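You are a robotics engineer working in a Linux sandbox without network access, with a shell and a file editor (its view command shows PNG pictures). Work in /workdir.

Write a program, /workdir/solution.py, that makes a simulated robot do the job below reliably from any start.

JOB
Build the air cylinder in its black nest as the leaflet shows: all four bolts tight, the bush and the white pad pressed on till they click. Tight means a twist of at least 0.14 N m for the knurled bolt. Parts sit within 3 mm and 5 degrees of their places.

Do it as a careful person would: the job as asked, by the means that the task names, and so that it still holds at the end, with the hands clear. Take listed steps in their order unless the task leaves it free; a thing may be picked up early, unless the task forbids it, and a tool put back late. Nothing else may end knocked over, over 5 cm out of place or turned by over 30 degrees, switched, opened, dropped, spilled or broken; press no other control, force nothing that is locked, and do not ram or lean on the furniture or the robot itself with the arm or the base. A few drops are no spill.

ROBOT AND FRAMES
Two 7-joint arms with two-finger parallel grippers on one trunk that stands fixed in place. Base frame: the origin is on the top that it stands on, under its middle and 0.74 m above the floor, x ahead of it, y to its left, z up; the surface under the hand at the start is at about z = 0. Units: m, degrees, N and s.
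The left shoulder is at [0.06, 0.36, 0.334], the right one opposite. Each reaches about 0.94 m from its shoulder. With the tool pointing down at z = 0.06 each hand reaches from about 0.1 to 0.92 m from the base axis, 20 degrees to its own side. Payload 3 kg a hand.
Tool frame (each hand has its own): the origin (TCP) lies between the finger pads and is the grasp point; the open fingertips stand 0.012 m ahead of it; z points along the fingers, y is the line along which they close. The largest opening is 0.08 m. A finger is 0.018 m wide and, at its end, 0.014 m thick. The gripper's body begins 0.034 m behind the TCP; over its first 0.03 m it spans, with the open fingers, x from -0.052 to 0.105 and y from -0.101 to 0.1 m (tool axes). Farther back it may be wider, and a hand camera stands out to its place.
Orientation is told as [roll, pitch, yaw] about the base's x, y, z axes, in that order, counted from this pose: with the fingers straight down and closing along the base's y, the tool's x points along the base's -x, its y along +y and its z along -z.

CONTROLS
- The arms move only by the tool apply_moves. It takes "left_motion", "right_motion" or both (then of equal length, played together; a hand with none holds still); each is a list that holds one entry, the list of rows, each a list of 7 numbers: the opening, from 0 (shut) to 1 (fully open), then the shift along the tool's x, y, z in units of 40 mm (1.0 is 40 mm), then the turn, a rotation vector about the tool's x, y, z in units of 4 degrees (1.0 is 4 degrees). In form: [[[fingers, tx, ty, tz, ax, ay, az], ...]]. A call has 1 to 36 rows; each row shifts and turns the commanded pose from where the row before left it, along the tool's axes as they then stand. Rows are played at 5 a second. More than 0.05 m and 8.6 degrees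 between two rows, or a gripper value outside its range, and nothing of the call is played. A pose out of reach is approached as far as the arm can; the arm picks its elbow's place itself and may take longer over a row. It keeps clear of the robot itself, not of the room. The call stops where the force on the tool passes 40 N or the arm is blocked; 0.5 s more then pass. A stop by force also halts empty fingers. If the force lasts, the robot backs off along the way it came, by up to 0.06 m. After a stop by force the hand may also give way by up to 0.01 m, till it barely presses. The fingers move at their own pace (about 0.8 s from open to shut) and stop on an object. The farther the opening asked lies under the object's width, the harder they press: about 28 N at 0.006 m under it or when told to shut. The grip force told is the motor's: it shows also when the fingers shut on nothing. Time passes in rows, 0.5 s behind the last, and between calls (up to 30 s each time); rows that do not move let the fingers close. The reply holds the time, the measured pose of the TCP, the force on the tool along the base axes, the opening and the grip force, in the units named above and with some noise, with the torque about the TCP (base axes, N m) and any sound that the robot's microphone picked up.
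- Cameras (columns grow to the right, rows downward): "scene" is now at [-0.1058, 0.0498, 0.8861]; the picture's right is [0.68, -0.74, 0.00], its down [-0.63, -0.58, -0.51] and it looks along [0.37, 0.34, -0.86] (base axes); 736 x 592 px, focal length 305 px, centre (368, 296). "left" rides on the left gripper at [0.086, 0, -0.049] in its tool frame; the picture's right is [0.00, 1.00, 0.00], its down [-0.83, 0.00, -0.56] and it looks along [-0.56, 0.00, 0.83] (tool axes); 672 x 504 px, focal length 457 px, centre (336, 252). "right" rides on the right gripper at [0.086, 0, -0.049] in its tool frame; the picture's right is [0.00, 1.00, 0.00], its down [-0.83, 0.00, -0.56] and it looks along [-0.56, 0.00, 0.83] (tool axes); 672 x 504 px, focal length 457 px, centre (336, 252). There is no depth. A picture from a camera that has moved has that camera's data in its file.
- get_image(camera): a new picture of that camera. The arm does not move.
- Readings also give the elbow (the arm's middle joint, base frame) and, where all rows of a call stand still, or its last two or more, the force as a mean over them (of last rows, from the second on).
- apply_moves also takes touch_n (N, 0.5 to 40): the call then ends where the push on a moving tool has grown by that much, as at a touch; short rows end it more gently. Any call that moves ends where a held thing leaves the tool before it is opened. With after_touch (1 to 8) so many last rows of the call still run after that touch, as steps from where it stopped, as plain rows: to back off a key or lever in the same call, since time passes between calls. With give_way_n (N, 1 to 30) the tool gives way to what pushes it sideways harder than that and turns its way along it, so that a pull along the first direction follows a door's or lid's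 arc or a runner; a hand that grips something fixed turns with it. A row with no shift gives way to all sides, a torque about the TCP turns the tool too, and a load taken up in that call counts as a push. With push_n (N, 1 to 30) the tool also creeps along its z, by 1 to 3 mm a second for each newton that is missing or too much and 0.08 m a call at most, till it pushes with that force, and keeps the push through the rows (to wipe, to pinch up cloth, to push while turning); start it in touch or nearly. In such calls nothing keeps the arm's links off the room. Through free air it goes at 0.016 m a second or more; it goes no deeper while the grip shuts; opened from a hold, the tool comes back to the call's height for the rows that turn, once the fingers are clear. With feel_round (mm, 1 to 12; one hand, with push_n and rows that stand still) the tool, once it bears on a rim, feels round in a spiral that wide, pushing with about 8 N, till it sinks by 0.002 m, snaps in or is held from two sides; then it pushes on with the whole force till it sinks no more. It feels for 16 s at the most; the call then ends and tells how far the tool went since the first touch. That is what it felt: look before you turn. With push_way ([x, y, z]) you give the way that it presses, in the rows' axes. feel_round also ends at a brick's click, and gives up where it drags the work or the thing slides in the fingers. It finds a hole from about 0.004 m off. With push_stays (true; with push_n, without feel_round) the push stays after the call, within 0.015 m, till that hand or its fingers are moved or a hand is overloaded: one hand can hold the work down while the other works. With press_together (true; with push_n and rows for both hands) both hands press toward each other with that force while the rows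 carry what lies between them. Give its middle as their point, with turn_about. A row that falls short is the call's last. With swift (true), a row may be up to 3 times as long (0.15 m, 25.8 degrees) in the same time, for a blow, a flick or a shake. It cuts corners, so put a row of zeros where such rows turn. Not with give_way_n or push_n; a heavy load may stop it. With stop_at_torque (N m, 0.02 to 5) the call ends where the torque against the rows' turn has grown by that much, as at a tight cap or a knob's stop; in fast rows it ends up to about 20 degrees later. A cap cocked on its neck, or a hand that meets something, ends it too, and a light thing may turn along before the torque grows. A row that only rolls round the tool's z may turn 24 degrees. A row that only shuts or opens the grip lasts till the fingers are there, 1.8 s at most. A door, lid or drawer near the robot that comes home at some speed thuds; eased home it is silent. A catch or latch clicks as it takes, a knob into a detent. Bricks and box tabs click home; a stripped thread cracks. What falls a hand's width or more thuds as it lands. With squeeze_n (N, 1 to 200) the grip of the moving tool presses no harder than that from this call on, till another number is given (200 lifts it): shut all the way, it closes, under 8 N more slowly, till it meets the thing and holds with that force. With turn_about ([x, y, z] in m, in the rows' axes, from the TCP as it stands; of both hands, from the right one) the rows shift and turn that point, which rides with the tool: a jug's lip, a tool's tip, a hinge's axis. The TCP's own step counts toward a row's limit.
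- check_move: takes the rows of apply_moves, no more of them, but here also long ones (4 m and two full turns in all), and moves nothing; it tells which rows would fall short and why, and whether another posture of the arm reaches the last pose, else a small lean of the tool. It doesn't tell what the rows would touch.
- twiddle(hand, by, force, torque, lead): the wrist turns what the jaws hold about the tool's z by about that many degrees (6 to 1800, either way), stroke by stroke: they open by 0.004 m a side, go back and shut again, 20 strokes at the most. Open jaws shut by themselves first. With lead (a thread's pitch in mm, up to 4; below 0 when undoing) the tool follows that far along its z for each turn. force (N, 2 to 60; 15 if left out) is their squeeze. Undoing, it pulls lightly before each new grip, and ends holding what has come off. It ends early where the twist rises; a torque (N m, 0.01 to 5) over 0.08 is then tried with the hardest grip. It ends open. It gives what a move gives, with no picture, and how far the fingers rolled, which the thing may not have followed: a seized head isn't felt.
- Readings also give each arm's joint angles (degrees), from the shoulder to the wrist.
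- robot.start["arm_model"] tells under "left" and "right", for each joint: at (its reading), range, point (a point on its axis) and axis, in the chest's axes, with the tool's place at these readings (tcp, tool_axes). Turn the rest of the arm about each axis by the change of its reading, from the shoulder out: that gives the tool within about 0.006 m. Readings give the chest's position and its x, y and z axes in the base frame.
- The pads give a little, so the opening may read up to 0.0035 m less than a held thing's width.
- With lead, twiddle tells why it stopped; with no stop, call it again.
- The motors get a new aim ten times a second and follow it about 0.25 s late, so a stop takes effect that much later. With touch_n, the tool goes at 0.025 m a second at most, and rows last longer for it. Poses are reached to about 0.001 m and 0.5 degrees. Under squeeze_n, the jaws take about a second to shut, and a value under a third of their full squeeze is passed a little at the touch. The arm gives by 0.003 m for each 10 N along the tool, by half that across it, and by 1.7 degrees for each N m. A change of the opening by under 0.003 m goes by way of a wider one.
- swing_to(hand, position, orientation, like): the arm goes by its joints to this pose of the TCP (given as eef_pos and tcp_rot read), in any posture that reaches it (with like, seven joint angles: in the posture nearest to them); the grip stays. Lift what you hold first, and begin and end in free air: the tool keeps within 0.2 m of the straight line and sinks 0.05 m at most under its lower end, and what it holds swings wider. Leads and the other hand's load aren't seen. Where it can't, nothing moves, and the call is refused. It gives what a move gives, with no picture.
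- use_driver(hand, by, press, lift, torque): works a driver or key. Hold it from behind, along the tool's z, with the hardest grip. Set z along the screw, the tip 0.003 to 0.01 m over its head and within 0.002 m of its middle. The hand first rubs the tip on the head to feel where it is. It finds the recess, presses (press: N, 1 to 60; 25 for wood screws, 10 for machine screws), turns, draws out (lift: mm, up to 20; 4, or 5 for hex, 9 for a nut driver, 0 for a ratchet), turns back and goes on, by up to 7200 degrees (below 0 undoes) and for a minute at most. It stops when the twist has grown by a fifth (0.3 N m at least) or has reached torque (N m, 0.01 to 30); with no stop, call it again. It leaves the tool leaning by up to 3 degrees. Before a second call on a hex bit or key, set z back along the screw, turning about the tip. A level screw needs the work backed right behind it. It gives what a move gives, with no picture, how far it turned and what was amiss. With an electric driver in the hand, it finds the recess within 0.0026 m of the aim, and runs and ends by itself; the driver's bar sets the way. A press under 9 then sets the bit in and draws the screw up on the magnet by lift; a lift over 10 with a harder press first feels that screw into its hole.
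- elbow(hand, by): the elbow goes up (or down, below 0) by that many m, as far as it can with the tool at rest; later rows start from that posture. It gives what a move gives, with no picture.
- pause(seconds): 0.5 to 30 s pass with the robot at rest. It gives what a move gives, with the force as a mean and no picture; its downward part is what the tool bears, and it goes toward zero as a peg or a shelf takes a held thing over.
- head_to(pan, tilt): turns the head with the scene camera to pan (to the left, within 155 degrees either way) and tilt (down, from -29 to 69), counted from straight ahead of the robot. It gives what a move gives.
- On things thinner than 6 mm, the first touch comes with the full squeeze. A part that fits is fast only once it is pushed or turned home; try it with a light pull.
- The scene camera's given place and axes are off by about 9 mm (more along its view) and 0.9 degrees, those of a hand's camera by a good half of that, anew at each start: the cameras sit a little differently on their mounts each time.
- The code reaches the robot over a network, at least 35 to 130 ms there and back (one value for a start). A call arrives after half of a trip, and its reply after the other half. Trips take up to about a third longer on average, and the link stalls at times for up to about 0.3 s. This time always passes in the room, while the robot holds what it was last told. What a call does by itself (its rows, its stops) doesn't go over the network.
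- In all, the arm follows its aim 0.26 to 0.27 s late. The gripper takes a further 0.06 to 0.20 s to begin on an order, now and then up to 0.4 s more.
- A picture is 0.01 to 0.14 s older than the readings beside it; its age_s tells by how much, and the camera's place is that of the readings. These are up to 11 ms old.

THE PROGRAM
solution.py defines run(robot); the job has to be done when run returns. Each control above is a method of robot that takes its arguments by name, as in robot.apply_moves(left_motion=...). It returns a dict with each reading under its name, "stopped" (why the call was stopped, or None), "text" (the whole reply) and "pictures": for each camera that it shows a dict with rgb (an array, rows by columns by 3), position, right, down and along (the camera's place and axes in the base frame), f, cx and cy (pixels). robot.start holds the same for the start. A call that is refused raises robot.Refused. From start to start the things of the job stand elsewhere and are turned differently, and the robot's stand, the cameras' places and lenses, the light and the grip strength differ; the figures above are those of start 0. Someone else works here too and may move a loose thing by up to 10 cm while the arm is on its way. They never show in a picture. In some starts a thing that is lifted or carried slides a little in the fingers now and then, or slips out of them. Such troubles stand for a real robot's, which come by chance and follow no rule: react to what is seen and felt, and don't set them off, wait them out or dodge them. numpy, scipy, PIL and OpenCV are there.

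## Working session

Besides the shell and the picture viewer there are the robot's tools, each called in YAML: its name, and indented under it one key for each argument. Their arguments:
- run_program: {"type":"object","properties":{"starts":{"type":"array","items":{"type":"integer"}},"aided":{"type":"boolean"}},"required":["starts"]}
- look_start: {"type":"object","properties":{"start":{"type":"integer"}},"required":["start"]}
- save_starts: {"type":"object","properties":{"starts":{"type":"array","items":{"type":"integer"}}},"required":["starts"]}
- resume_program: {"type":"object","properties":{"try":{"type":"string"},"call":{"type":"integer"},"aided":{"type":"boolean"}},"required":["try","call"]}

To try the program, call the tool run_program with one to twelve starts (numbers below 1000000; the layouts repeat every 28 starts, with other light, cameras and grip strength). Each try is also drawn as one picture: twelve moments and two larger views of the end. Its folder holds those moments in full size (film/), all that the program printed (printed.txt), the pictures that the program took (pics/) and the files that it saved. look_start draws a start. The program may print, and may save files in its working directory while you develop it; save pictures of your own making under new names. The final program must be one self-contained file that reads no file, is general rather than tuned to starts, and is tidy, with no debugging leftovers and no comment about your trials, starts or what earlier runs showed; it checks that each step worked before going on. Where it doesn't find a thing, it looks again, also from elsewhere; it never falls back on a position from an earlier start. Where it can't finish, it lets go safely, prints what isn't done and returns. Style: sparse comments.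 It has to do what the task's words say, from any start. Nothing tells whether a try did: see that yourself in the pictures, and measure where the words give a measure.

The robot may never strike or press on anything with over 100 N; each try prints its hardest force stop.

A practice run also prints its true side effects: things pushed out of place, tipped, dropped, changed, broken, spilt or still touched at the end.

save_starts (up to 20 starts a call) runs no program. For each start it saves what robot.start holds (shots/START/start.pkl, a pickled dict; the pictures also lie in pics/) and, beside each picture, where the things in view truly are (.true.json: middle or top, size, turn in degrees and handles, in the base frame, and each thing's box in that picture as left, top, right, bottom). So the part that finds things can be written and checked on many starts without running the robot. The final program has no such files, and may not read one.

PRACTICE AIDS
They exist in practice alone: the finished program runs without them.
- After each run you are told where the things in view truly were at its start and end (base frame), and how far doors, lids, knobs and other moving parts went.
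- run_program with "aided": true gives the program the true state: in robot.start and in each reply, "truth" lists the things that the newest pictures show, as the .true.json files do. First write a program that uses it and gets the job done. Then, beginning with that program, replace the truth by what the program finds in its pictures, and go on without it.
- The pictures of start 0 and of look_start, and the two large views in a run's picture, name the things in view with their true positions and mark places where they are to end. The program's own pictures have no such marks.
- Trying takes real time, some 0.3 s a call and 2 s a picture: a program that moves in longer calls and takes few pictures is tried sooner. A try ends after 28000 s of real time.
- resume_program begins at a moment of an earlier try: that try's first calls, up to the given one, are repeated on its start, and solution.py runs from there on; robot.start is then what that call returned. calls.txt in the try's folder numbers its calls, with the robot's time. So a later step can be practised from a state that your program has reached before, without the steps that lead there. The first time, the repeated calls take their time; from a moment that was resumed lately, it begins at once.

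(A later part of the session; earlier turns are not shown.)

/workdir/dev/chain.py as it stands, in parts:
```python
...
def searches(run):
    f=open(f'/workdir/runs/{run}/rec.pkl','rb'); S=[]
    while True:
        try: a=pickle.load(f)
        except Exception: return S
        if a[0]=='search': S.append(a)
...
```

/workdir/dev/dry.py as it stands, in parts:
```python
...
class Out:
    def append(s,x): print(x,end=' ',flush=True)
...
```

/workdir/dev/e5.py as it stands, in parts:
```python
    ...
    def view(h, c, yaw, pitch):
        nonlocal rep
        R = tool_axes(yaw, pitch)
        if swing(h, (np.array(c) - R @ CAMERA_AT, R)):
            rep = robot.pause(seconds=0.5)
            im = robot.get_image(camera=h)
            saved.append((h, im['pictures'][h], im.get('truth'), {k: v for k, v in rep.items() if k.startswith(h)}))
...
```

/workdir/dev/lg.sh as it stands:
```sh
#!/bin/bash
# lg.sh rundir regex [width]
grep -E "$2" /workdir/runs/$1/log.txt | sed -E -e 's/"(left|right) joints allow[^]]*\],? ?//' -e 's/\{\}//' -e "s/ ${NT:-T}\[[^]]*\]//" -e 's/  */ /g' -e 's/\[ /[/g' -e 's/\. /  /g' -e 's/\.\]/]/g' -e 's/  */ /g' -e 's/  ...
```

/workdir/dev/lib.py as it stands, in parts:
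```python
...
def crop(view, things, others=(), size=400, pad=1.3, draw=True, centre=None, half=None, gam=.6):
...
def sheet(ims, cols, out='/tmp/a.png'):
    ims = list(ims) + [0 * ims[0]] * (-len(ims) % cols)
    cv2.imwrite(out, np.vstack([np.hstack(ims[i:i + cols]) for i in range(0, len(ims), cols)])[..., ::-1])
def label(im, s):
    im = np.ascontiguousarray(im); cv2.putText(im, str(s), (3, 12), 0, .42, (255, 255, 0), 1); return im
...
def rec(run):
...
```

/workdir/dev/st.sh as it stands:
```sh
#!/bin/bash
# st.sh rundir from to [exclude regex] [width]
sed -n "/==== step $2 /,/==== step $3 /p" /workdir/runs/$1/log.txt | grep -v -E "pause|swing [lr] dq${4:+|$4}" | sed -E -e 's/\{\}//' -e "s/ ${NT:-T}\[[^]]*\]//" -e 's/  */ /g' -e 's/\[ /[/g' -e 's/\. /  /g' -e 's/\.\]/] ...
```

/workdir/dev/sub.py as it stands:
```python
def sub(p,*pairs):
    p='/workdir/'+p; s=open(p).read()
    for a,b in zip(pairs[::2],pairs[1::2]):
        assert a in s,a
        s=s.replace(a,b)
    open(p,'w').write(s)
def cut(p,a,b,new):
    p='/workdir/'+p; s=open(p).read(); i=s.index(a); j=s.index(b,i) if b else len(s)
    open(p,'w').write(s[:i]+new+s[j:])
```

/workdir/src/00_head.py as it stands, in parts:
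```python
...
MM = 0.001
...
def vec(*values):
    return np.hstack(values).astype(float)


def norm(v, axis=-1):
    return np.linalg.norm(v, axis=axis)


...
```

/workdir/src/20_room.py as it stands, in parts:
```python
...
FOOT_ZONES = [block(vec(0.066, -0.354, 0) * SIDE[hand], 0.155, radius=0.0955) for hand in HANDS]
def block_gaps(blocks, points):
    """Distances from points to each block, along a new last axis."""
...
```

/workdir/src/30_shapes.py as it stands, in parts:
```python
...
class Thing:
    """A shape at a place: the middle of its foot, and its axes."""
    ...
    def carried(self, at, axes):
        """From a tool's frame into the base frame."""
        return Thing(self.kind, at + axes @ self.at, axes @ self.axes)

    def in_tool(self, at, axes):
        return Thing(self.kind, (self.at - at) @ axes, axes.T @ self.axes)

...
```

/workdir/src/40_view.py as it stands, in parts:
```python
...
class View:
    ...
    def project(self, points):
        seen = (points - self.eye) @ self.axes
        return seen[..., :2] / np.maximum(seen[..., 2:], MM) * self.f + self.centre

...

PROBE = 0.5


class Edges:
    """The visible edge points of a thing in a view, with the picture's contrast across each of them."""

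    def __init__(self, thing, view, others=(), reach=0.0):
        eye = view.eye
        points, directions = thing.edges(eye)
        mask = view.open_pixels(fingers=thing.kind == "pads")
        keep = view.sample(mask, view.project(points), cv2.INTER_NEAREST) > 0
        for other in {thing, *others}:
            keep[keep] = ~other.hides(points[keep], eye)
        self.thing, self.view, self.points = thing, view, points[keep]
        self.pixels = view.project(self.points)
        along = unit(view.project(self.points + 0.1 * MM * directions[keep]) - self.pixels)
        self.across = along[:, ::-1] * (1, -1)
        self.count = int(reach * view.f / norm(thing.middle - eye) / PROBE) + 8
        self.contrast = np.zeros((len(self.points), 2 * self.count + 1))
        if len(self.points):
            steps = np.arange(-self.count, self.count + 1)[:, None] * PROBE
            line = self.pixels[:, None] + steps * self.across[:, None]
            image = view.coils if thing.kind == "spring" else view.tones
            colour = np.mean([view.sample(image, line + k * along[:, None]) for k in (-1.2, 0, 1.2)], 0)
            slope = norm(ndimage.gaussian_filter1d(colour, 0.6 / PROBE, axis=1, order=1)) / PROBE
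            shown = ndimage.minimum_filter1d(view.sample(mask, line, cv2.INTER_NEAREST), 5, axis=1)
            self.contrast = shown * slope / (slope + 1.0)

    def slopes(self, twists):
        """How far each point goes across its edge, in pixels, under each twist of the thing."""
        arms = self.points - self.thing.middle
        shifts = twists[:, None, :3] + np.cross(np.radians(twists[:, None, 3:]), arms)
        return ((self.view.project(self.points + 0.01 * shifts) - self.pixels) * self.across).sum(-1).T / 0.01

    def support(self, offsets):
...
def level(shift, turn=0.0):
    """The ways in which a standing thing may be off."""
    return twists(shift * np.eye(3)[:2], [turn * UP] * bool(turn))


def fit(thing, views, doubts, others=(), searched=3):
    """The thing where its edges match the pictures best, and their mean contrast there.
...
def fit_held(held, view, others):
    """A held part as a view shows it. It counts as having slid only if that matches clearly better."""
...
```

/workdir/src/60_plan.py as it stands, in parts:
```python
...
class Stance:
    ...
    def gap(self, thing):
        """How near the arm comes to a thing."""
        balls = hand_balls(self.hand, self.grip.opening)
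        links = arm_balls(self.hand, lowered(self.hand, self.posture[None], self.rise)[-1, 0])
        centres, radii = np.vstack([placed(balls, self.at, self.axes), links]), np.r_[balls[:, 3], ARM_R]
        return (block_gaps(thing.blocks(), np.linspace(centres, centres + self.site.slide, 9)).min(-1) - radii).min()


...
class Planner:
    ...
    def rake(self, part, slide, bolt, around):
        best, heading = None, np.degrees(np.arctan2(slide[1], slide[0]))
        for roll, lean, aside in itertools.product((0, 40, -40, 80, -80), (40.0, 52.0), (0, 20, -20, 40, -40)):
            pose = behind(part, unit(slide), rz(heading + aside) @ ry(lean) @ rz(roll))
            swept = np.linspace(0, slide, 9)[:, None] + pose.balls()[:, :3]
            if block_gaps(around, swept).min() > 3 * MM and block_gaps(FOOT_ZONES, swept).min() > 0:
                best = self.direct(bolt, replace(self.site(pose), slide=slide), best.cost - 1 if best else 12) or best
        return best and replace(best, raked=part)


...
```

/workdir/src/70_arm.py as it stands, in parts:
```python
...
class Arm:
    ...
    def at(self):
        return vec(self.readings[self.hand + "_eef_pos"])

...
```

```bash
cd /workdir && dev/st.sh 029_start242 5 6 'err|get_' 190 | head -90
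```

```text
==== step 5 spring after call 330 real 722 cpu 63
>> take stance spring left rise 70 [325.4 519.1 36.1] [0 36 0] q[-28 6 4 150 -17 59 -11] cost 1.5 held [-8.2 0 15.2]
fit locate [345] spring [322.7 519.3 0] yaw -0.0 moved [-0.3 0.3 0] c 0.47 TRUE [323 519 20] z[0.0, 0.04] yaw -166.0 tilt 0
 346 apply l o34 d[0.3 0.3 0.2] -> [325.1 519 106] [0.2 36.1 0] F[0.7 -1.1 -0.3] w33.7 
 347 apply l touch_n: 4.0 o34 d[-24.7 0 34] -> [323.6 519.1 65.3] [0.2 36.1 0] F[-0.1 -1.1 0.3] w33.7 
fit locate [349] spring [322.5 519.2 0] yaw -0.0 moved [-0.3 -0.1 0] c 0.46 TRUE [323 519 20] z[0.0, 0.04] yaw -166.0 tilt 0
 350 apply l o34 d[0.2 -0.1 0.2] -> [323.7 519.1 65.4] [0.2 36.1 0] F[-0.3 -0.8 -0.3] w33.7 
 351 apply l touch_n: 4.0 o34 d[-16.5 0 22.7] -> [324.1 518.6 36.1] [0.2 36.1 0] F[0.4 0.2 0.5] w33.7 
 352 apply l o0 -> [324.2 518.5 36] [0.2 36.1 0] F[0.2 0.2 -0.4] w21.3 
 353 apply l o0 d[41.1 0 -56.6] -> [325 519.9 105.5] [0.2 36.1 0] F[0.7 0.3 -0.4] w21.3 
fit match [355] spring [323.6 519.8 69.4] yaw 0.0 lean [-0.3 0.1] moved [0 -0.1 -0.1] c 0.40 TRUE [323 520 90] z[0.07, 0.11] yaw -166.0 tilt 0
fit match [355] spring [323.7 519.8 69.2] yaw 0.0 lean [-0.4 0.2] moved [0.2 -0.2 -0.3] c 0.40 TRUE [323 520 90] z[0.07, 0.11] yaw -166.0 tilt 0
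fit match [355] spring [323.8 519.8 69.1] yaw 0.0 lean [-0.3 0.2] moved [0.2 -0.2 -0.4] c 0.41 TRUE [323 520 90] z[0.07, 0.11] yaw -166.0 tilt 0
fit match [355] spring [324.1 519.6 66.9] yaw 0.0 lean [1 0.2] moved [0.5 -0.4 1.4] c 0.43 TRUE [323 520 90] z[0.07, 0.11] yaw -166.0 tilt 0
fit match [355] spring [325 519.4 62.6] yaw 0.0 lean [-2.2 0.3] moved [1.4 -0.6 1.1] c 0.30 TRUE [323 520 90] z[0.07, 0.11] yaw -166.0 tilt 0
fit match [355] spring [325.6 519.2 59] yaw 0.0 lean [-2.7 0.3] moved [2.1 -0.8 1.5] c 0.29 TRUE [323 520 90] z[0.07, 0.11] yaw -166.0 tilt 0
TEST DROP work spring [347.7 305.6 189.5] yaw -32.9 lean [0 0]
 361 apply l o80 -> [349.2 304.8 225.6] [0.4 36.2 -32.7] F[0.7 -0.3 -0.1] w79.2 {heard: thud}
>> recover spring [347.7 305.6 189.5] yaw -32.9 lean [0 0] spring
>> search spring [347.7 305.6 189.5] yaw -32.9 lean [0 0] spring
>> SEARCHED spring [473.6 228.9 11] yaw 94.4 lean [-4.4 57.1] tilt 90 middle [472.2 247.8 11] from [347.7 305.6 208.5] TRUE [472 249 10] z[-0.003, 0.024] yaw 5.0 tilt 90 [365, 369, 374, 378,
>> draw stance spring right rise 70 [477.5 260 37.6] [8 -14 0] q[80 49 -27 89 21 32 46] cost 5.9 held [11.7 -15.5 22.6]
fit locate [402] spring [471.1 230.2 11] yaw 94.8 lean [-4.8 57.1] moved [-2.5 1.4 0] c 0.23 TRUE [472 249 10] z[-0.003, 0.024] yaw 5.0 tilt 90
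!! TROUBLE in draw the spring is no longer where it was
>> recover spring [473.6 228.9 11] yaw 94.4 lean [-4.4 57.1] spring
>> search spring [473.6 228.9 11] yaw 94.4 lean [-4.4 57.1] spring
>> SEARCHED spring [470.3 270 11] yaw -86.1 lean [3.9 -57.2] tilt 90 middle [471.6 251.1 11] from [472.2 247.8 11] TRUE [472 249 10] z[-0.003, 0.024] yaw 5.0 tilt 90 [408, 412, 416, 420, 424
>> take stance bolt right rise 70 [350 175.8 128] [0 -24 -135] q[59 33 1 89 5 81 -167] cost 1.0 held [23 0 56.6]
fit locate [433] bolt [347.9 173.8 6] yaw -0.0 moved [-0.6 -0.5 0] c 0.43 TRUE [348 174 67] z[0.006, 0.128] yaw 83.0 tilt 1
 434 apply r o30 d[-0.7 -0.1 0.3] -> [349.1 176 197.8] [0.1 -23.9 -134.9] F[-0.2 -0.3 0] w29.7 
 435 apply r touch_n: 4.0 o30 d[17.9 0 40.2] -> [348.6 175 153.4] [0.1 -24 -134.9] F[0 -0.1 0.1] w29.7 
fit locate [437] bolt [347.9 173.7 6] yaw -0.0 moved [-0.1 -0.1 0] c 0.42 TRUE [348 174 67] z[0.006, 0.128] yaw 83.0 tilt 1
 438 apply r o30 d[-0.1 0 0] -> [348.8 175 153.6] [0.1 -23.9 -134.9] F[0.3 0.1 -0.8] w29.7 
 439 apply r touch_n: 4.0 o30 d[10.6 0 23.8] -> [347.8 174.8 128.6] [0.1 -23.9 -134.9] F[-0.5 -0.2 0.7] w29.7 
 440 apply r o0 -> [347.7 174.8 128.8] [0.1 -23.9 -134.9] F[-0.1 -0.6 -0.1] w16.7 
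 441 apply r o0 d[-28.5 0 -63.9] -> [349.2 175 197.9] [0.1 -23.9 -134.9] F[1.2 0.4 -0.2] w16.7 
fit match [443] bolt [347.5 171.4 75] yaw -134.7 lean [0.4 1.3] moved [-1.4 -2.8 -0.5] c 0.50 TRUE [349 174 136] z[0.075, 0.198] yaw 83.0 tilt 1
fit match [443] bolt [347.5 171.4 74.9] yaw -134.7 lean [0.3 1.2] moved [-1.4 -2.8 -0.6] c 0.50 TRUE [349 174 136] z[0.075, 0.198] yaw 83.0 tilt 1
fit match [443] bolt [336.3 161.2 78.3] yaw -134.9 lean [7.9 8.1] moved [-12.6 -13 2.8] c 0.46 TRUE [349 174 136] z[0.075, 0.198] yaw 83.0 tilt 1
fit match [443] bolt [347.5 171.4 74.8] yaw -134.7 lean [0.3 1.1] moved [-1.4 -2.8 3.4] c 0.50 TRUE [349 174 136] z[0.075, 0.198] yaw 83.0 tilt 1
fit match [443] bolt [348.1 171.9 63.7] yaw -134.7 lean [0.3 1.1] moved [-0.7 -2.4 -3.8] c 0.24 TRUE [349 174 136] z[0.075, 0.198] yaw 83.0 tilt 1
fit match [443] bolt [347.9 171.6 63.2] yaw -134.7 lean [0.1 0.9] moved [-1 -2.6 -0.3] c 0.24 TRUE [349 174 136] z[0.075, 0.198] yaw 83.0 tilt 1
fit match [443] bolt [336 161 77.9] yaw -134.8 lean [6.5 6.8] moved [5.1 6.2 -0.1] c 0.41 TRUE [349 174 136] z[0.075, 0.198] yaw 83.0 tilt 1
>> rake spring [470.3 270 11] yaw -86.1 lean [3.9 -57.2] stance bolt right rise 70 [442.7 201.7 99.3] [0 16 -140] q[54 28 2 110 -11 27 -155] cost 1.2 held [23 0 56.6]
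fit match [449] bolt [501 249.8 72.8] yaw -140.1 lean [-27.6 -22.8] moved [0.2 0.1 0.4] c 0.42 TRUE [472 226 121] z[0.066, 0.177] yaw 85.0 tilt 39
fit match [449] bolt [501 249.8 72.9] yaw -140.1 lean [-27.6 -22.8] moved [0.2 0.1 0.4] c 0.42 TRUE [472 226 121] z[0.066, 0.177] yaw 85.0 tilt 39
fit match [449] bolt [501 249.8 72.8] yaw -140.1 lean [-27.6 -22.8] moved [0.2 0.1 0.4] c 0.42 TRUE [472 226 121] z[0.066, 0.177] yaw 85.0 tilt 39
fit match [449] bolt [501.1 249.9 72.8] yaw -140.1 lean [-27.7 -22.8] moved [0.3 0.2 4.4] c 0.42 TRUE [472 226 121] z[0.066, 0.177] yaw 85.0 tilt 39
fit match [449] bolt [501.4 250.4 69.6] yaw -140.0 lean [-28.8 -23.9] moved [0.6 0.7 5.2] c 0.30 TRUE [472 226 121] z[0.066, 0.177] yaw 85.0 tilt 39
fit match [449] bolt [501.2 250.2 63.5] yaw -140.0 lean [-28.1 -23.4] moved [0.4 0.6 3.1] c 0.24 TRUE [472 226 121] z[0.066, 0.177] yaw 85.0 tilt 39
fit match [449] bolt [513 259 88.3] yaw -140.3 lean [-33.6 -27.3] moved [-1.3 -2 -1.2] c 0.24 TRUE [472 226 121] z[0.066, 0.177] yaw 85.0 tilt 39
fit locate [449] spring [469.8 270.7 11] yaw -83.8 lean [6.2 -57] moved [-0.5 0.7 0] c 0.37 TRUE [472 249 10] z[-0.003, 0.024] yaw 5.0 tilt 90
 450 apply r o0 d[0 -0.2 0] -> [441.7 201.9 169.3] [-0.5 17 -140] F[-0.3 -0.3 -0.7] w16.7 
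 451 apply r touch_n: 3.0 o0 d[-20.6 0.5 66.8] -> [442.2 202.5 120.9] [-0.6 17 -139.9] F[0.5 -0.7 -1.1] w16.7 TOUCH 
 452 apply r o0 d[14.2 -0.3 -46.2] -> [443.2 203 168.3] [-0.7 16.9 -139.9] F[0.1 -0.3 -0.3] w16.7 
>> set_down stance bolt right rise 70 [348.6 174.5 129] [-0.5 -22.9 -127.4] q[60 32 1 90 3 80 -173] cost 0.2 held [23.1 0.4 57.5]
fit match [458] bolt [346.7 173.9 76.3] yaw -127.8 lean [0.6 0.4] moved [-1 0 0.3] c 0.50 TRUE [348 175 137] z[0.076, 0.198] yaw 90.0 tilt 1
fit match [458] bolt [346.7 173.9 76.3] yaw -127.8 lean [0.7 0.5] moved [-1 0 0.3] c 0.50 TRUE [348 175 137] z[0.076, 0.198] yaw 90.0 tilt 1
fit match [458] bolt [338.8 164.5 76.6] yaw -127.9 lean [4.7 5.3] moved [-9 -9.4 0.6] c 0.50 TRUE [348 175 137] z[0.076, 0.198] yaw 90.0 tilt 1
fit match [458] bolt [342.5 168.9 76.2] yaw -127.8 lean [2.7 2.9] moved [-5.2 -5 4.2] c 0.51 TRUE [348 175 137] z[0.076, 0.198] yaw 90.0 tilt 1
fit match [458] bolt [346.7 174 64.5] yaw -127.8 lean [0.5 0.2] moved [-1 0.2 -3.5] c 0.24 TRUE [348 175 137] z[0.076, 0.198] yaw 90.0 tilt 1
fit match [458] bolt [346.5 173.7 63.9] yaw -127.8 lean [0.3 -0.1] moved [-1.2 -0.1 -0.1] c 0.25 TRUE [348 175 137] z[0.076, 0.198] yaw 90.0 tilt 1
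fit match [458] bolt [334.2 159.3 77.4] yaw -127.9 lean [7 8] moved [5 8 -2.8] c 0.42 TRUE [348 175 137] z[0.076, 0.198] yaw 90.0 tilt 1
 459 apply r o0 d[-0.5 0 0.2] -> [348.7 174.1 198.8] [-0.2 -22.4 -127.7] F[0.2 -0.8 -0.6] w16.7 
 460 apply r touch_n: 4.0 o0 d[6.6 0 16] -> [348.1 173.8 182.2] [-0.2 -22.4 -127.7] F[0.7 -0.2 -0.3] w16.7 
>> find_hole 
 461 apply r touch_n: 2.5 o0 d[3.8 0 9.2] -> [348.6 173.5 172.1] [-0.2 -22.5 -127.7] F[-0.6 -0.4 -0.9] w16.7 
 462 apply r touch_n: 4.5 o0 d[13.3 0.1 32.4] -> [347.8 173.7 137.5] [-0.2 -22.5 -127.7] F[0.1 -1.1 -0.3] w16.7 
 463 apply r touch_n: 3.0 o0 d[5.3 0 12.9] -> [348.2 174.1 128.5] [-0.2 -22.5 -127.7] F[-0.2 -0.2 0.5] w16.7 TOUCH 
 464 apply r o25 -> [347.8 175 128.5] [-0.2 -22.5 -127.7] F[-0.4 1 0] w24.9 
 465 apply r o25 d[-26.8 -0.1 -65.2] -> [348.4 173 198.1] [-0.2 -22.5 -127.7] F[-0.8 -0.6 0.1] w24.9 
 466 apply r o80 -> [348.4 173.4 198.4] [-0.2 -22.5 -127.7] F[0.9 -0.4 0.6] w79.7 
fit locate [468] bolt [347.5 172.6 6] yaw -127.5 moved [-0.4 -1.1 0] c 0.45 TRUE [347 173 67] z[0.006, 0.128] yaw 90.0 tilt 0
>> recover spring [469.8 270.7 11] yaw -83.8 lean [6.2 -57] spring
>> search spring [469.8 270.7 11] yaw -83.8 lean [6.2 -57] spring
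>> SEARCHED spring [473.1 229.7 11] yaw 94.1 lean [-4.1 57.1] tilt 90 middle [471.8 248.6 11] from [471.9 251.8 11] TRUE [472 249 10] z[-0.003, 0.024] yaw 5.0 tilt 90 [472, 477, 481, 485, 48
>> take stance bolt right rise 70 [347.8 173 126.7] [0 -6 -127.5] q[65 22 -4 109 3 56 -173] cost 0.6 held [5.7 0 59.4]
fit locate [499] bolt [347.6 172.7 6] yaw -127.5 moved [0.1 0 0] c 0.45 TRUE [347 173 67] z[0.006, 0.128] yaw 90.0 tilt 0
 500 apply r o30 d[0.1 0.1 0] -> [348.1 173.3 197.2] [0 -6.1 -127.4] F[0.7 0.3 -0.7] w29.0 
 501 apply r touch_n: 4.0 o30 d[4.6 0 43.8] -> [347.2 172.4 152.6] [0 -6.1 -127.4] F[-0.6 -0.2 1] w29.0 
fit locate [503] bolt [347.1 172.4 6] yaw -127.5 moved [-0.5 -0.3 0] c 0.48 TRUE [347 173 67] z[0.006, 0.128] yaw 90.0 tilt 0
 504 apply r o30 d[-0.5 -0.2 0.1] -> [347.1 172.4 152.8] [0 -6.1 -127.4] F[0 -0.2 -0.5] w29.0 
 505 apply r touch_n: 4.0 o30 d[2.7 0 25.9] -> [346.6 172.3 125.8] [0 -6.1 -127.4] F[-0.1 0.1 -0.2] w29.0 
 506 apply r o0 -> [346.7 172.2 125.8] [0 -6.1 -127.4] F[-0.3 -0.2 0.6] w17.4 
 507 apply r o0 d[-7.3 0 -69.6] -> [347.6 173.6 197.1] [0 -6.1 -127.4] F[-0.8 0.2 -1.1] w17.4 
fit match [509] bolt [347 172 76.3] yaw -127.5 lean [0.4 0.7] moved [-0.8 -1.2 -0.7] c 0.48 TRUE [348 174 138] z[0.077, 0.199] yaw 90.0 tilt 0
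fit match [509] bolt [346.8 171.8 76.3] yaw -127.5 lean [0.4 0.8] moved [-1 -1.5 -0.7] c 0.49 TRUE [348 174 138] z[0.077, 0.199] yaw 90.0 tilt 0
fit match [509] bolt [346.7 171.7 76.3] yaw -127.5 lean [0.5 0.8] moved [-1 -1.5 -0.7] c 0.49 TRUE [348 174 138] z[0.077, 0.199] yaw 90.0 tilt 0
fit match [509] bolt [346.7 171.7 76.2] yaw -127.5 lean [0.5 0.8] moved [-1.1 -1.6 3.2] c 0.49 TRUE [348 174 138] z[0.077, 0.199] yaw 90.0 tilt 0
fit match [509] bolt [347.9 173.1 68.1] yaw -127.5 lean [-0.4 -0.2] moved [0.2 -0.2 -0.8] c 0.29 TRUE [348 174 138] z[0.077, 0.199] yaw 90.0 tilt 0
```

```bash
cd /workdir && cat > /tmp/ed.py <<'E'
exec(open('/workdir/dev/sub.py').read())
sub('src/60_plan.py','''        best, heading = None, np.degrees(np.arctan2(slide[1], slide[0]))
''','''        best, heading = None, np.degrees(np.arctan2(slide[1], slide[0]))
        bounds = replace(self.rooms["left"], blocks=FOOT_ZONES, clutter=None)
''','block_gaps(FOOT_ZONES, swept).min() > 0:','bounds.gap(swept, 0).min() > 0:')
E
python /tmp/ed.py
cat > /tmp/t2.py <<'E'
exec(open('/workdir/dev/lib.py').read())
ims=[]
for run in ('028_start222','029_start225','029_start241','028_start208'):
    V,F,L=rec(run); o=[]; seen=set()
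    for f in F:
        if f['ids'] and f['thing'].kind=='spring' and f['ids'][0] not in seen and f['caller']!='locate':
            seen.add(f['ids'][0]); v=V[f['ids'][0]]
            r=fit_held(f['thing'],v,f['others']); tr=[t for t in v.truth if 'spring' in t['name']][0]
            print(run,v.id,f['thing'].middle*1000,r.middle*1000,round(r.tilt,1),vec(tr['centre'])*1000,tr['tilt'])
            ims.append(label(crop(v,[r],f['others'],260,1.5),f'{run[9:]} {v.id}'))
sheet(ims,6)
E
OMP_NUM_THREADS=1 python /tmp/t2.py
```

```text
028_start222 357 [420.41 360.47  90.88] [420.37 360.53  90.94] 0.1 [419. 360.  91.] 0
028_start222 366 [331.11 216.64 200.04] [330.88 215.59 201.76] 1.4 [331. 216. 201.] 0
028_start222 370 [331.84 215.58 172.16] [331.61 214.63 173.9 ] 1.4 [331. 215. 173.] 0
029_start225 576 [465.96 500.85  90.33] [466.73 501.16  90.99] 0.3 [467. 500.  91.] 0
029_start225 585 [327.52 462.43 198.29] [330.4  465.32 200.65] 4.1 [328. 464. 200.] 0
029_start225 589 [330.43 464.47 171.21] [333.45 467.39 174.03] 5.6 [331. 465. 173.] 2
029_start241 640 [190.49 360.15  88.45] [189.26 359.73  88.64] 0.2 [189. 360.  89.] 0
029_start241 647 [331.6  265.95 197.26] [331.53 265.97 197.43] 4.1 [331. 265. 198.] 0
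029_start241 651 [330.55 266.52 171.78] [330.63 266.85 173.22] 0.4 [330. 266. 172.] 3
028_start208 381 [433.48 530.24  89.41] [433.51 530.37  89.76] 0.2 [433. 530.  90.] 0
028_start208 395 [329.83 265.51 198.26] [329.59 265.43 198.83] 0.3 [331. 266. 199.] 0
028_start208 399 [331.05 266.13 172.16] [331.59 265.98 173.43] 0.8 [332. 266. 173.] 0
```

View /tmp/a.png

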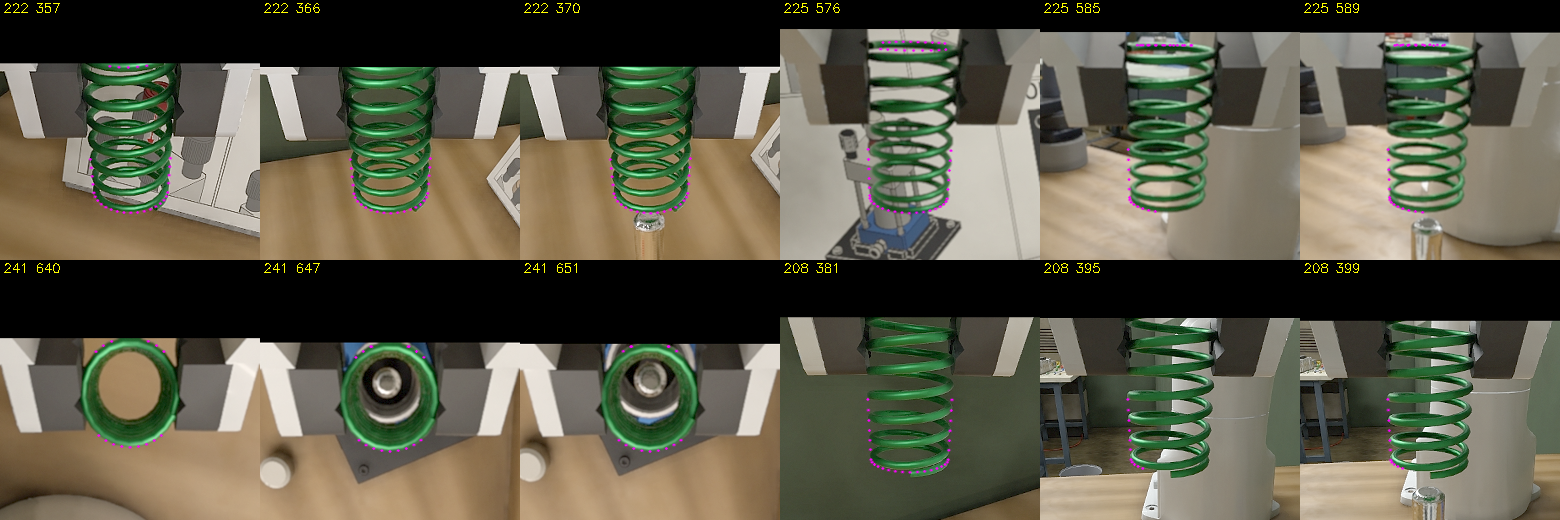

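```bash
cd /workdir && dev/lg.sh 029_start225 'match \[(576|585|589)\]' 170; dev/lg.sh 029_start241 'match \[(647|651)\]' 170
```

```text
fit match [576] spring [465.8 500.5 71.1] yaw -22.5 lean [0.1 0.2] moved [-0.1 -0.4 -0] c 0.14 TRUE [467 500 91] z[0.071, 0.111] yaw 68.0 tilt 0
fit match [576] spring [469.2 500.1 70.2] yaw -22.4 lean [-2 0.7] moved [3.2 -0.8 -0.9] c 0.30 TRUE [467 500 91] z[0.071, 0.111] yaw 68.0 tilt 0
fit match [576] spring [475.8 496.8 66.1] yaw -22.5 lean [-0.7 0.4] moved [9.9 -4 -5] c 0.37 TRUE [467 500 91] z[0.071, 0.111] yaw 68.0 tilt 0
fit match [576] spring [469.3 500 70.1] yaw -22.4 lean [-2 0.7] moved [3.3 -0.8 3] c 0.29 TRUE [467 500 91] z[0.071, 0.111] yaw 68.0 tilt 0
fit match [576] spring [472.8 497.9 62.9] yaw -22.5 lean [-4.1 1.8] moved [6.9 -2.9 -0.2] c 0.25 TRUE [467 500 91] z[0.071, 0.111] yaw 68.0 tilt 0
fit match [576] spring [466.7 499.9 58.5] yaw -22.5 lean [-0 0.3] moved [0.7 -0.9 -0.6] c 0.13 TRUE [467 500 91] z[0.071, 0.111] yaw 68.0 tilt 0
fit match [585] spring [326.8 462.4 178.9] yaw -142.4 lean [1.7 1.3] moved [-0.2 0.4 -0.2] c 0.24 TRUE [328 464 200] z[0.18, 0.22] yaw -52.0 tilt 0
fit match [585] spring [328.8 464.1 180.5] yaw -142.4 lean [3.5 2.7] moved [1.9 2.2 1.5] c 0.33 TRUE [328 464 200] z[0.18, 0.22] yaw -52.0 tilt 0
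fit match [585] spring [327 462.4 181.5] yaw -142.4 lean [-3.3 -2.5] moved [0 0.5 2.5] c 0.45 TRUE [328 464 200] z[0.18, 0.22] yaw -52.0 tilt 0
fit match [585] spring [324.2 460.1 177.5] yaw -142.4 lean [3.6 2.9] moved [-2.8 -1.8 2.4] c 0.27 TRUE [328 464 200] z[0.18, 0.22] yaw -52.0 tilt 0
fit match [585] spring [325.6 461.3 171.2] yaw -142.4 lean [2.5 1.9] moved [-1.4 -0.6 0.1] c 0.11 TRUE [328 464 200] z[0.18, 0.22] yaw -52.0 tilt 0
fit match [585] spring [325.6 461.3 167.1] yaw -142.4 lean [2.4 1.9] moved [-1.4 -0.6 0.1] c 0.10 TRUE [328 464 200] z[0.18, 0.22] yaw -52.0 tilt 0
fit match [589] spring [330.3 464.7 151.8] yaw -142.4 lean [0.1 0.2] moved [-0.1 0.3 -0.2] c 0.27 TRUE [331 465 173] z[0.153, 0.193] yaw -52.0 tilt 2
fit match [589] spring [332.9 466.8 153.8] yaw -142.4 lean [1.4 1.1] moved [2.4 2.5 1.9] c 0.31 TRUE [331 465 173] z[0.153, 0.193] yaw -52.0 tilt 2
fit match [589] spring [330.1 464.5 154.7] yaw -142.4 lean [-4.7 -3.4] moved [-0.3 0.1 2.8] c 0.40 TRUE [331 465 173] z[0.153, 0.193] yaw -52.0 tilt 2
fit match [589] spring [328.2 462.9 150.5] yaw -142.4 lean [1 1] moved [-2.2 -1.4 2.5] c 0.29 TRUE [331 465 173] z[0.153, 0.193] yaw -52.0 tilt 2
fit match [589] spring [328.7 463.3 145] yaw -142.4 lean [1.2 1.1] moved [-1.7 -1.1 1.1] c 0.14 TRUE [331 465 173] z[0.153, 0.193] yaw -52.0 tilt 2
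fit match [589] spring [329.4 463.9 140] yaw -142.4 lean [0.7 0.6] moved [-1 -0.4 0.1] c 0.12 TRUE [331 465 173] z[0.153, 0.193] yaw -52.0 tilt 2
fit match [647] spring [332.1 267.1 178] yaw 67.8 lean [-1.8 -3.6] moved [-0.1 -0 -0] c 0.60 TRUE [331 265 198] z[0.178, 0.218] yaw -46.0 tilt 0
fit match [647] spring [332.3 267.4 178] yaw 67.8 lean [-2 -4.1] moved [0.1 0.3 -0.1] c 0.60 TRUE [331 265 198] z[0.178, 0.218] yaw -46.0 tilt 0
fit match [647] spring [328.7 258.8 178.1] yaw 67.8 lean [3.5 9.4] moved [-3.5 -8.4 0] c 0.58 TRUE [331 265 198] z[0.178, 0.218] yaw -46.0 tilt 0
fit match [647] spring [332.2 267.2 177.3] yaw 67.8 lean [-1.9 -3.8] moved [-0 0 3.3] c 0.52 TRUE [331 265 198] z[0.178, 0.218] yaw -46.0 tilt 0
fit match [647] spring [332.4 267.8 171.2] yaw 67.7 lean [-3 -6.6] moved [0.2 0.6 1.1] c 0.20 TRUE [331 265 198] z[0.178, 0.218] yaw -46.0 tilt 0
fit match [647] spring [332.6 267.9 167.8] yaw 67.7 lean [-3.5 -7.8] moved [0.4 0.7 1.8] c 0.22 TRUE [331 265 198] z[0.178, 0.218] yaw -46.0 tilt 0
fit match [651] spring [330.6 266.7 152.6] yaw 67.7 lean [-0.1 -0.3] moved [-0 0 0] c 0.57 TRUE [330 266 172] z[0.152, 0.193] yaw -46.0 tilt 3
fit match [651] spring [330.6 266.8 152.8] yaw 67.7 lean [-0.2 -0.4] moved [0 0.2 0.3] c 0.59 TRUE [330 266 172] z[0.152, 0.193] yaw -46.0 tilt 3
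fit match [651] spring [330.6 266.8 152.8] yaw 67.7 lean [-0.2 -0.4] moved [0 0.1 0.3] c 0.58 TRUE [330 266 172] z[0.152, 0.193] yaw -46.0 tilt 3
fit match [651] spring [330.1 265.4 151.3] yaw 67.8 lean [0.5 1.2] moved [-0.5 -1.2 2.8] c 0.45 TRUE [330 266 172] z[0.152, 0.193] yaw -46.0 tilt 3
fit match [651] spring [330.6 266.9 145.7] yaw 67.7 lean [-1.3 -3.2] moved [0 0.3 1.2] c 0.19 TRUE [330 266 172] z[0.152, 0.193] yaw -46.0 tilt 3
fit match [651] spring [329.3 263.3 141.5] yaw 67.8 lean [0.4 1] moved [-1.3 -3.3 1] c 0.20 TRUE [330 266 172] z[0.152, 0.193] yaw -46.0 tilt 3
```

```bash
cd /workdir && cat > /tmp/ed.py <<'E'
exec(open('/workdir/dev/sub.py').read())
sub('src/40_view.py','''        self.count = int(reach * view.f / norm(thing.middle - eye) / PROBE) + 8
''','''        pixel = norm(thing.middle - eye) / view.f
        self.grain = max(COIL_GRAIN / pixel * (thing.kind == "spring"), 1)
        self.count = int(reach / pixel / self.grain / PROBE) + 8
''','''self.count + 1)[:, None] * PROBE
''','''self.count + 1)[:, None] * PROBE * self.grain
''','''        return ((self.view.project(self.points + 0.01 * shifts) - self.pixels) * self.across).sum(-1).T / 0.01
''','''        moves = self.view.project(self.points + 0.01 * shifts) - self.pixels
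        return (moves * self.across).sum(-1).T / 0.01 / self.grain
''','PROBE = 0.5\n','PROBE = 0.5\nCOIL_GRAIN = 0.7 * MM\n',
'''    """The visible edge points of a thing in a view, with the picture's contrast across each of them."""
''','''    """The visible edge points of a thing in a view, with the picture's contrast across each of them.
    Offsets count in grains: pixels, or for the spring's rough outline, a length."""
''','goes across its edge, in pixels, under','goes across its edge under')
E
python /tmp/ed.py
cat > /tmp/t2.py <<'E'
exec(open('/workdir/dev/lib.py').read())
import os
runs=sorted(glob.glob('/workdir/runs/02[6789]_*'))[int(sys.argv[1])::2]
for run in runs:
    V,F,L=rec(os.path.basename(run)); 
    for COIL_GRAIN in (0,.0007):
        o=[]; seen=set(); held=None
        for f in F:
            if f['ids'] and f['thing'].kind=='spring' and f['ids'][0] not in seen:
                seen.add(f['ids'][0]); v=V[f['ids'][0]]; tr=[t for t in v.truth or [] if 'spring' in t['name']]
                if f['caller']=='locate': r,c=fit(f['thing'],[v],f['doubts'],f['others']); held=None; s=f"L{c:.2f}"
                else:
                    r=fit_held(held.carried(v.tcp,v.tool) if held else f['thing'],v,f['others']); held=r.in_tool(v.tcp,v.tool); s='H'
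                o.append(s+(f"({norm((r.middle-tr[0]['centre'])[:2])*1000:.1f},{(r.middle-tr[0]['centre'])[2]*1000+.7:.0f})" if tr else ''))
        print(run[-3:],*o,flush=True)
E
OMP_NUM_THREADS=1 python /tmp/t2.py 0 > /tmp/o0 & OMP_NUM_THREADS=1 python /tmp/t2.py 1 > /tmp/o1; wait; cat /tmp/o0 /tmp/o1 | cut -c1-150
```

```text
171
171
175
175
178
178
180
180
182
182
187 L0.40(0.6,-0) L0.39(0.6,-0) H(0.9,0) H(94.1,222)
187 L0.62(0.6,-0) L0.60(0.7,-0) H(0.9,-0) H(94.1,222)
171 L0.51(0.3,-0) L0.47(0.5,-0) H(0.5,-1) H(0.5,-1) H(0.2,0) L0.38(1.1,-0)
171 L0.65(0.3,-0) L0.67(0.6,-0) H(0.5,-1) H(0.4,-1) H(0.2,0) L0.45(0.6,-0)
176 L0.50(0.2,-0) L0.43(0.2,-0) H(0.2,-0) H(1.6,0) H(0.9,0) L0.45(0.6,-0)
176 L0.66(0.2,-0) L0.65(0.4,-0) H(0.1,-0) H(1.5,0) H(1.0,0) L0.55(0.6,-0)
178
178
180 L0.41(0.4,-0) L0.40(0.3,-0) H(1.0,0) H(2.9,2) H(2.8,2) L0.79(0.3,6)
180 L0.61(0.3,-0) L0.58(0.3,-0) H(1.0,0) H(0.8,0) H(0.5,1) L0.84(0.3,6)
182
182
187 L0.40(0.8,-0) L0.39(0.6,-0) H(0.4,1) L0.48(0.5,-2) L0.53(0.5,-2) L0.48(0.3,-2) L0.48(0.4,-2) L0.42(1.3,-2) L0.46(0.8,-2) L0.63(1.4,-2) L0.62(2.7,-
187 L0.63(0.7,-0) L0.61(0.6,-0) H(0.5,1) L0.59(0.4,-2) L0.66(0.5,-2) L0.58(0.3,-2) L0.62(0.4,-2) L0.55(1.3,-2) L0.61(0.9,-2) L0.71(1.3,-2) L0.74(2.6,-
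198 L0.49(0.9,-0) L0.43(1.0,-0) H(0.3,-0) H(0.6,0) H(0.6,-1) L0.42(0.9,-0)
198 L0.64(0.9,-0) L0.61(0.9,-0) H(0.2,-0) H(0.7,0) H(0.6,-1) L0.51(0.6,-0)
204 L0.49(0.6,-0) L0.43(0.1,-0) H(0.7,-0) H(1.4,0) H(1.2,-0) L0.42(0.5,-0)
204 L0.65(0.6,-0) L0.65(0.2,-0) H(0.7,-0) H(1.2,-0) H(1.1,-0) L0.48(0.5,-0)
207 L0.47(0.8,-0) L0.44(0.6,-0) H(1.0,0) H(0.4,-0) H(0.5,0) L0.43(0.9,-0)
207 L0.63(0.7,-0) L0.66(0.5,-0) H(1.0,0) H(0.4,-0) H(0.6,0) L0.51(0.8,-0)
209 L0.50(0.1,-0) L0.55(0.6,-0) H(0.4,-0) H(0.2,-0) H(0.6,0) L0.43(1.0,-0)
209 L0.68(0.3,-0) L0.77(0.4,-0) H(0.4,-0) H(0.2,-0) H(0.6,0) L0.50(0.2,-0)
212
212
219 L0.57(0.5,-0) L0.56(0.5,-0) H(0.8,0) H(0.3,-0) H(0.7,-0) L0.40(0.7,-0)
219 L0.70(0.5,-0) L0.72(0.5,-0) H(0.8,0) H(0.4,-0) H(0.7,-0) L0.48(0.7,-0)
224 H(175.2,10) L0.51(0.6,2) L0.49(0.7,2)
224 H(175.2,10) L0.66(0.7,2) L0.71(0.7,2)
226 L0.51(0.6,-0) L0.43(0.5,-0) H(0.2,-0) H(0.8,0) H(0.8,0) L0.39(0.6,-0)
226 L0.66(0.7,-0) L0.62(0.5,-0) H(0.2,-0) H(0.9,0) H(0.8,0) L0.49(0.5,-0)
230 L0.53(0.5,-0) L0.50(0.3,-0) H(0.3,-0) H(1.0,0) H(0.5,-1) L0.46(0.9,-0)
230 L0.66(0.5,-0) L0.68(0.3,-0) H(0.4,-0) H(1.0,0) H(0.5,-1) L0.54(0.8,-0)
241 L0.60(0.1,-0) L0.60(0.4,-0) H(0.4,0) H(0.1,0) H(0.4,1) L0.35(0.7,-0)
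241 L0.76(0.2,-0) L0.79(0.4,-0) H(0.6,0) H(0.2,0) H(0.4,1) L0.41(0.7,-0)
244 L0.47(0.2,-0) L0.43(0.3,-0) H(0.4,0) H(0.2,0) H(0.4,-0) L0.35(1.2,-0)
244 L0.62(0.1,-0) L0.63(0.3,-0) H(0.4,0) H(0.2,0) H(0.4,-0) L0.42(1.1,-0)
246 L0.48(0.6,-0) H(68.6,-0) L0.45(0.3,-0) L0.39(0.3,-0) H(0.1,0) H(0.4,-0) H(0.4,1) L0.39(0.8,-0)
246 L0.64(0.5,-0) H(68.6,-0) L0.60(0.4,-0) L0.61(0.4,-0) H(0.0,0) H(0.3,-0) H(0.4,1) L0.46(0.8,-0)
172 L0.47(0.5,-0) L0.45(0.7,-0) H(0.6,-0) H(0.3,0) H(0.6,1) L0.39(0.2,-0)
172 L0.63(0.6,-0) L0.65(0.8,-0) H(0.6,-0) H(0.3,-0) H(0.7,0) L0.50(1.3,-0)
176
176
179
179
181
181
184
184
192
192
175 L0.44(0.3,-0) L0.41(0.3,-0) H(0.3,-0) H(0.4,0) H(0.6,0) L0.38(1.0,-0)
175 L0.59(0.4,-0) L0.62(0.5,-0) H(0.3,-1) H(0.4,0) H(0.7,0) L0.49(1.1,-0)
177 L0.46(0.3,-0) L0.53(0.1,-0) H(0.3,-0) H(0.6,-0) H(0.5,-0) L0.47(0.9,-0)
177 L0.68(0.4,-0) L0.77(0.3,-0) H(0.4,-0) H(0.6,-0) H(0.5,-0) L0.55(0.7,-0)
179 L0.46(0.5,-0) L0.45(0.6,-0) H(0.6,-0) H(0.5,0) H(0.2,1) L0.38(0.9,-0)
179 L0.63(0.4,-0) L0.65(0.5,-0) H(0.6,0) H(0.5,0) H(0.2,1) L0.51(0.4,-0)
181 L0.54(0.6,-0) L0.55(0.5,-0) H(0.7,-0) H(0.4,-1) H(0.5,-0) L0.44(0.8,-0)
181 L0.69(0.6,-0) L0.73(0.5,-0) H(0.7,-0) H(0.4,-1) H(0.5,-0) L0.48(0.4,-0)
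184 L0.45(0.2,-0) L0.39(0.7,-0) H(0.5,1) H(0.6,1) H(0.9,1) L0.44(0.3,-0)
184 L0.65(0.1,-0) L0.65(0.6,-0) H(0.5,1) H(0.6,1) H(1.0,1) L0.53(0.2,-0)
192 L0.55(0.6,-0) L0.52(0.2,-0) H(0.5,0) H(0.6,0) H(0.9,0) L0.45(1.0,-0)
192 L0.70(0.5,-0) L0.73(0.3,-0) H(0.5,0) H(0.5,0) H(0.7,0) L0.52(0.8,-0)
201 L0.52(0.5,-0) L0.49(0.7,-0) H(0.7,-0) H(0.4,0) H(0.1,-0) L0.43(1.0,-0)
201 L0.65(0.4,-0) L0.67(0.6,-0) H(0.7,-0) H(0.4,0) H(0.2,-0) L0.51(1.2,-0)
206 L0.46(0.8,-0) L0.44(0.5,-0) H(0.2,0) H(0.3,0) H(0.4,1) L0.39(0.9,-0)
206 L0.63(0.7,-0) L0.66(0.6,-0) H(0.2,-0) H(0.3,0) H(0.4,1) L0.47(0.8,-0)
208 L0.40(0.5,-0) L0.39(0.6,-0) H(0.6,0) H(1.4,1) H(1.1,1) L0.57(0.6,-0)
208 L0.64(0.4,-0) L0.63(0.2,-0) H(0.6,0) H(1.2,0) H(1.0,0) L0.72(0.6,-0)
210 L0.59(0.4,-0) L0.59(0.4,-0) H(1.4,-1) H(0.6,-0) H(0.4,-0) L0.37(2.1,-0)
210 L0.69(0.4,-0) L0.71(0.4,-0) H(1.5,-1) H(0.6,-0) H(0.4,-0) L0.43(0.6,-0)
215 L0.54(0.3,-0) L0.49(0.7,-0) H(0.5,-0) H(0.5,0) H(0.6,-0) L0.40(0.9,-0)
215 L0.66(0.4,-0) L0.68(0.8,-0) H(0.6,-0) H(0.5,0) H(0.4,-0) L0.48(0.8,-0)
222 L0.50(0.7,-0) L0.44(1.1,-0) H(1.5,1) H(0.4,1) H(0.7,2) L0.48(0.7,-0)
222 L0.67(0.8,-0) L0.67(1.2,-0) H(1.5,1) H(0.8,0) H(1.2,0) L0.56(0.3,-0)
225 L0.46(0.9,-0) L0.45(1.1,-0) H(1.2,1) H(0.9,0) H(1.2,1) L0.43(1.0,-0)
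225 L0.66(0.9,-0) L0.64(1.0,-0) H(1.7,-0) H(1.8,-1) H(1.1,-0) L0.51(0.9,-0)
228 L0.44(0.4,-0) H(74.7,-0) L0.45(0.7,-0) L0.51(0.6,-0) H(0.6,0)
228 L0.63(0.5,-0) H(74.7,-0) L0.65(0.6,-0) L0.73(0.4,-0) H(0.6,0)
239 L0.55(0.2,-0) L0.63(0.3,-0) H(0.6,-3) H(0.6,-4) H(0.2,-3) H(0.2,-4) L0.42(1.2,-0)
239 L0.74(0.2,-0) L0.84(0.3,-0) H(0.4,-3) H(0.6,-4) H(0.4,-4) H(0.2,-4) L0.55(1.2,-0)
242 L0.54(0.4,-0) L0.51(0.6,-0) H(0.6,-1) L0.34(1.4,2) L0.51(1.6,2) L0.39(0.5,2)
242 L0.67(0.5,-0) L0.69(0.6,-0) H(0.5,-1) L0.53(0.8,2) L0.57(1.6,2) L0.46(0.6,2)
245 L0.46(0.3,-0) L0.41(0.3,-0) H(0.6,-0) H(0.7,0) H(0.1,0) L0.41(0.9,-0)
245 L0.62(0.3,-0) L0.63(0.3,-0) H(0.6,-0) H(0.7,0) H(0.1,0) L0.48(0.5,-0)
249 L0.54(0.3,-0) L0.49(0.6,-0) H(0.5,4) H(0.6,4) H(0.8,4) L0.74(0.5,9)
249 L0.67(0.3,-0) L0.72(0.5,-0) H(0.2,-1) H(0.3,-0) H(0.8,-0) L0.80(0.5,9)
```

```bash
cd /workdir && dev/lg.sh 029_start249 'SEARCHED|TROUBLE|TEST' 260; dev/lg.sh 029_start246 'SEARCHED|TROUBLE|TEST' 260 | head -5; OMP_NUM_THREADS=1 python dev/sr.py 029_start249:1:4; grep -h "fit locate .* magnet ring .* 46\] " runs/02[6789]*/log.txt | sed -E 's/.* c ([0-9.]+).*/\1/' | tr '\n' ' '
```

```text
TEST DROP work rear head [340.1 293.3 63.2] yaw 19.8 lean [-0 0.1]
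>> SEARCHED rear head [340.2 293.3 17.6] yaw 19.6 tilt 0 middle [340.2 293.3 29.6] from [340.1 293.4 75.2] TRUE [333 291 30] z[0.018, 0.042] yaw -70.0 tilt 0 [91, 96, 100, 104, 109, 113, 117, 121, 127, 134, 138, 154, 158, 162, 166]
TEST DROP work magnet ring [313.1 264 189.3] yaw -24.8 lean [-0 -0.2]
>> SEARCHED magnet ring [330.7 265.6 46] yaw 0.2 tilt 0 middle [330.7 265.6 50.6] from [313.1 264 193.9] TRUE [41 188 5] z[0.0, 0.009] yaw 61.0 tilt 180 [359, 364, 368, 371, 374, 379, 382, 387, 391]
!! TROUBLE in take the piston has left the fingers
>> SEARCHED piston [259.9 704.3 0] yaw -0.0 tilt 0 middle [259.9 704.3 56] from [258.7 706.8 122.3] TRUE [260 705 56] z[0.0, 0.112] yaw -121.0 tilt 0 [217, 222, 226]
!! TROUBLE in put the piston does not go in
TEST DROP mid magnet ring [223.7 488.9 154.7] yaw 29.9 lean [-0 0.3]
>> SEARCHED magnet ring [225.5 489.1 0] yaw -0.0 tilt 0 middle [225.5 489.1 4.6] from [223.7 488.9 159.3] TRUE [226 489 5] z[0.0, 0.009] yaw -106.0 tilt 0 [321, 326, 330]
029_start249 1 magnet ring [359, 364, 368] far [313. 264.   1.] (array([327., 266.,  51.]), 0, 0) 0.2 (array([ 41., 188.,   5.]), 180, 61.0) 1
029_start249 1 magnet ring [371, 374, 379] far [420. 194.   1.] (array([302., 264.,  60.]), 78, 0) 0.26 (array([ 41., 188.,   5.]), 180, 61.0) 2
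029_start249 1 magnet ring [382, 387, 391] near [298. 269.  46.] (array([331., 266.,  51.]), 0, 0) 0.31 (array([ 41., 188.,   5.]), 180, 61.0) 0
```

```bash
cd /workdir && grep -h "fit locate .* magnet ring .* 46\. *\] " runs/02[6789]*/log.txt | sed -E 's/.* c ([0-9.]+).*/\1/' | tr '\n' ' '
cat > /tmp/t3.py <<'E'
import sys; sys.argv=['x']
exec(open('/workdir/dev/sr.py').read())
ims=[]
V,F,L=rec('029_start249'); a=searches('029_start249')[1]; seat=Thing(*a[4]); others=[Thing(*o) for o in a[3]]
for i in a[2]: ims.append(label(crop(V[i],[seat],others,260,2.2,draw=False),f'none {i} {fit(seat,[V[i]],level(3*MM),others)[1]:.2f}'))
for run in ('029_start246','029_start245','029_start244','029_start241','028_start198','028_start201','028_start204','028_start206','028_start207'):
    V,F,L=rec(run); f=[f for f in F if f['thing'].kind=='magnet ring' and abs(f['thing'].at[2]-.046)<1e-4][-1]
    ims.append(label(crop(V[f['ids'][0]],[f['res']],f['others'],260,2.2,draw=False),f"{run[9:]} {f['c']:.2f}"))
sheet(ims,6)
E
OMP_NUM_THREADS=1 python /tmp/t3.py
```

```text
0.38 0.39 0.43 0.38 0.33 0.31 0.42 0.43 0.30 0.41 0.31 0.41 0.38 0.36 0.37 0.33 0.40 0.35 0.40 0.45 0.37 0.39 0.43 0.39 0.36 0.33 0.40 0.38 0.41 0.35 0.36 0.44 0.38 0.32 
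```

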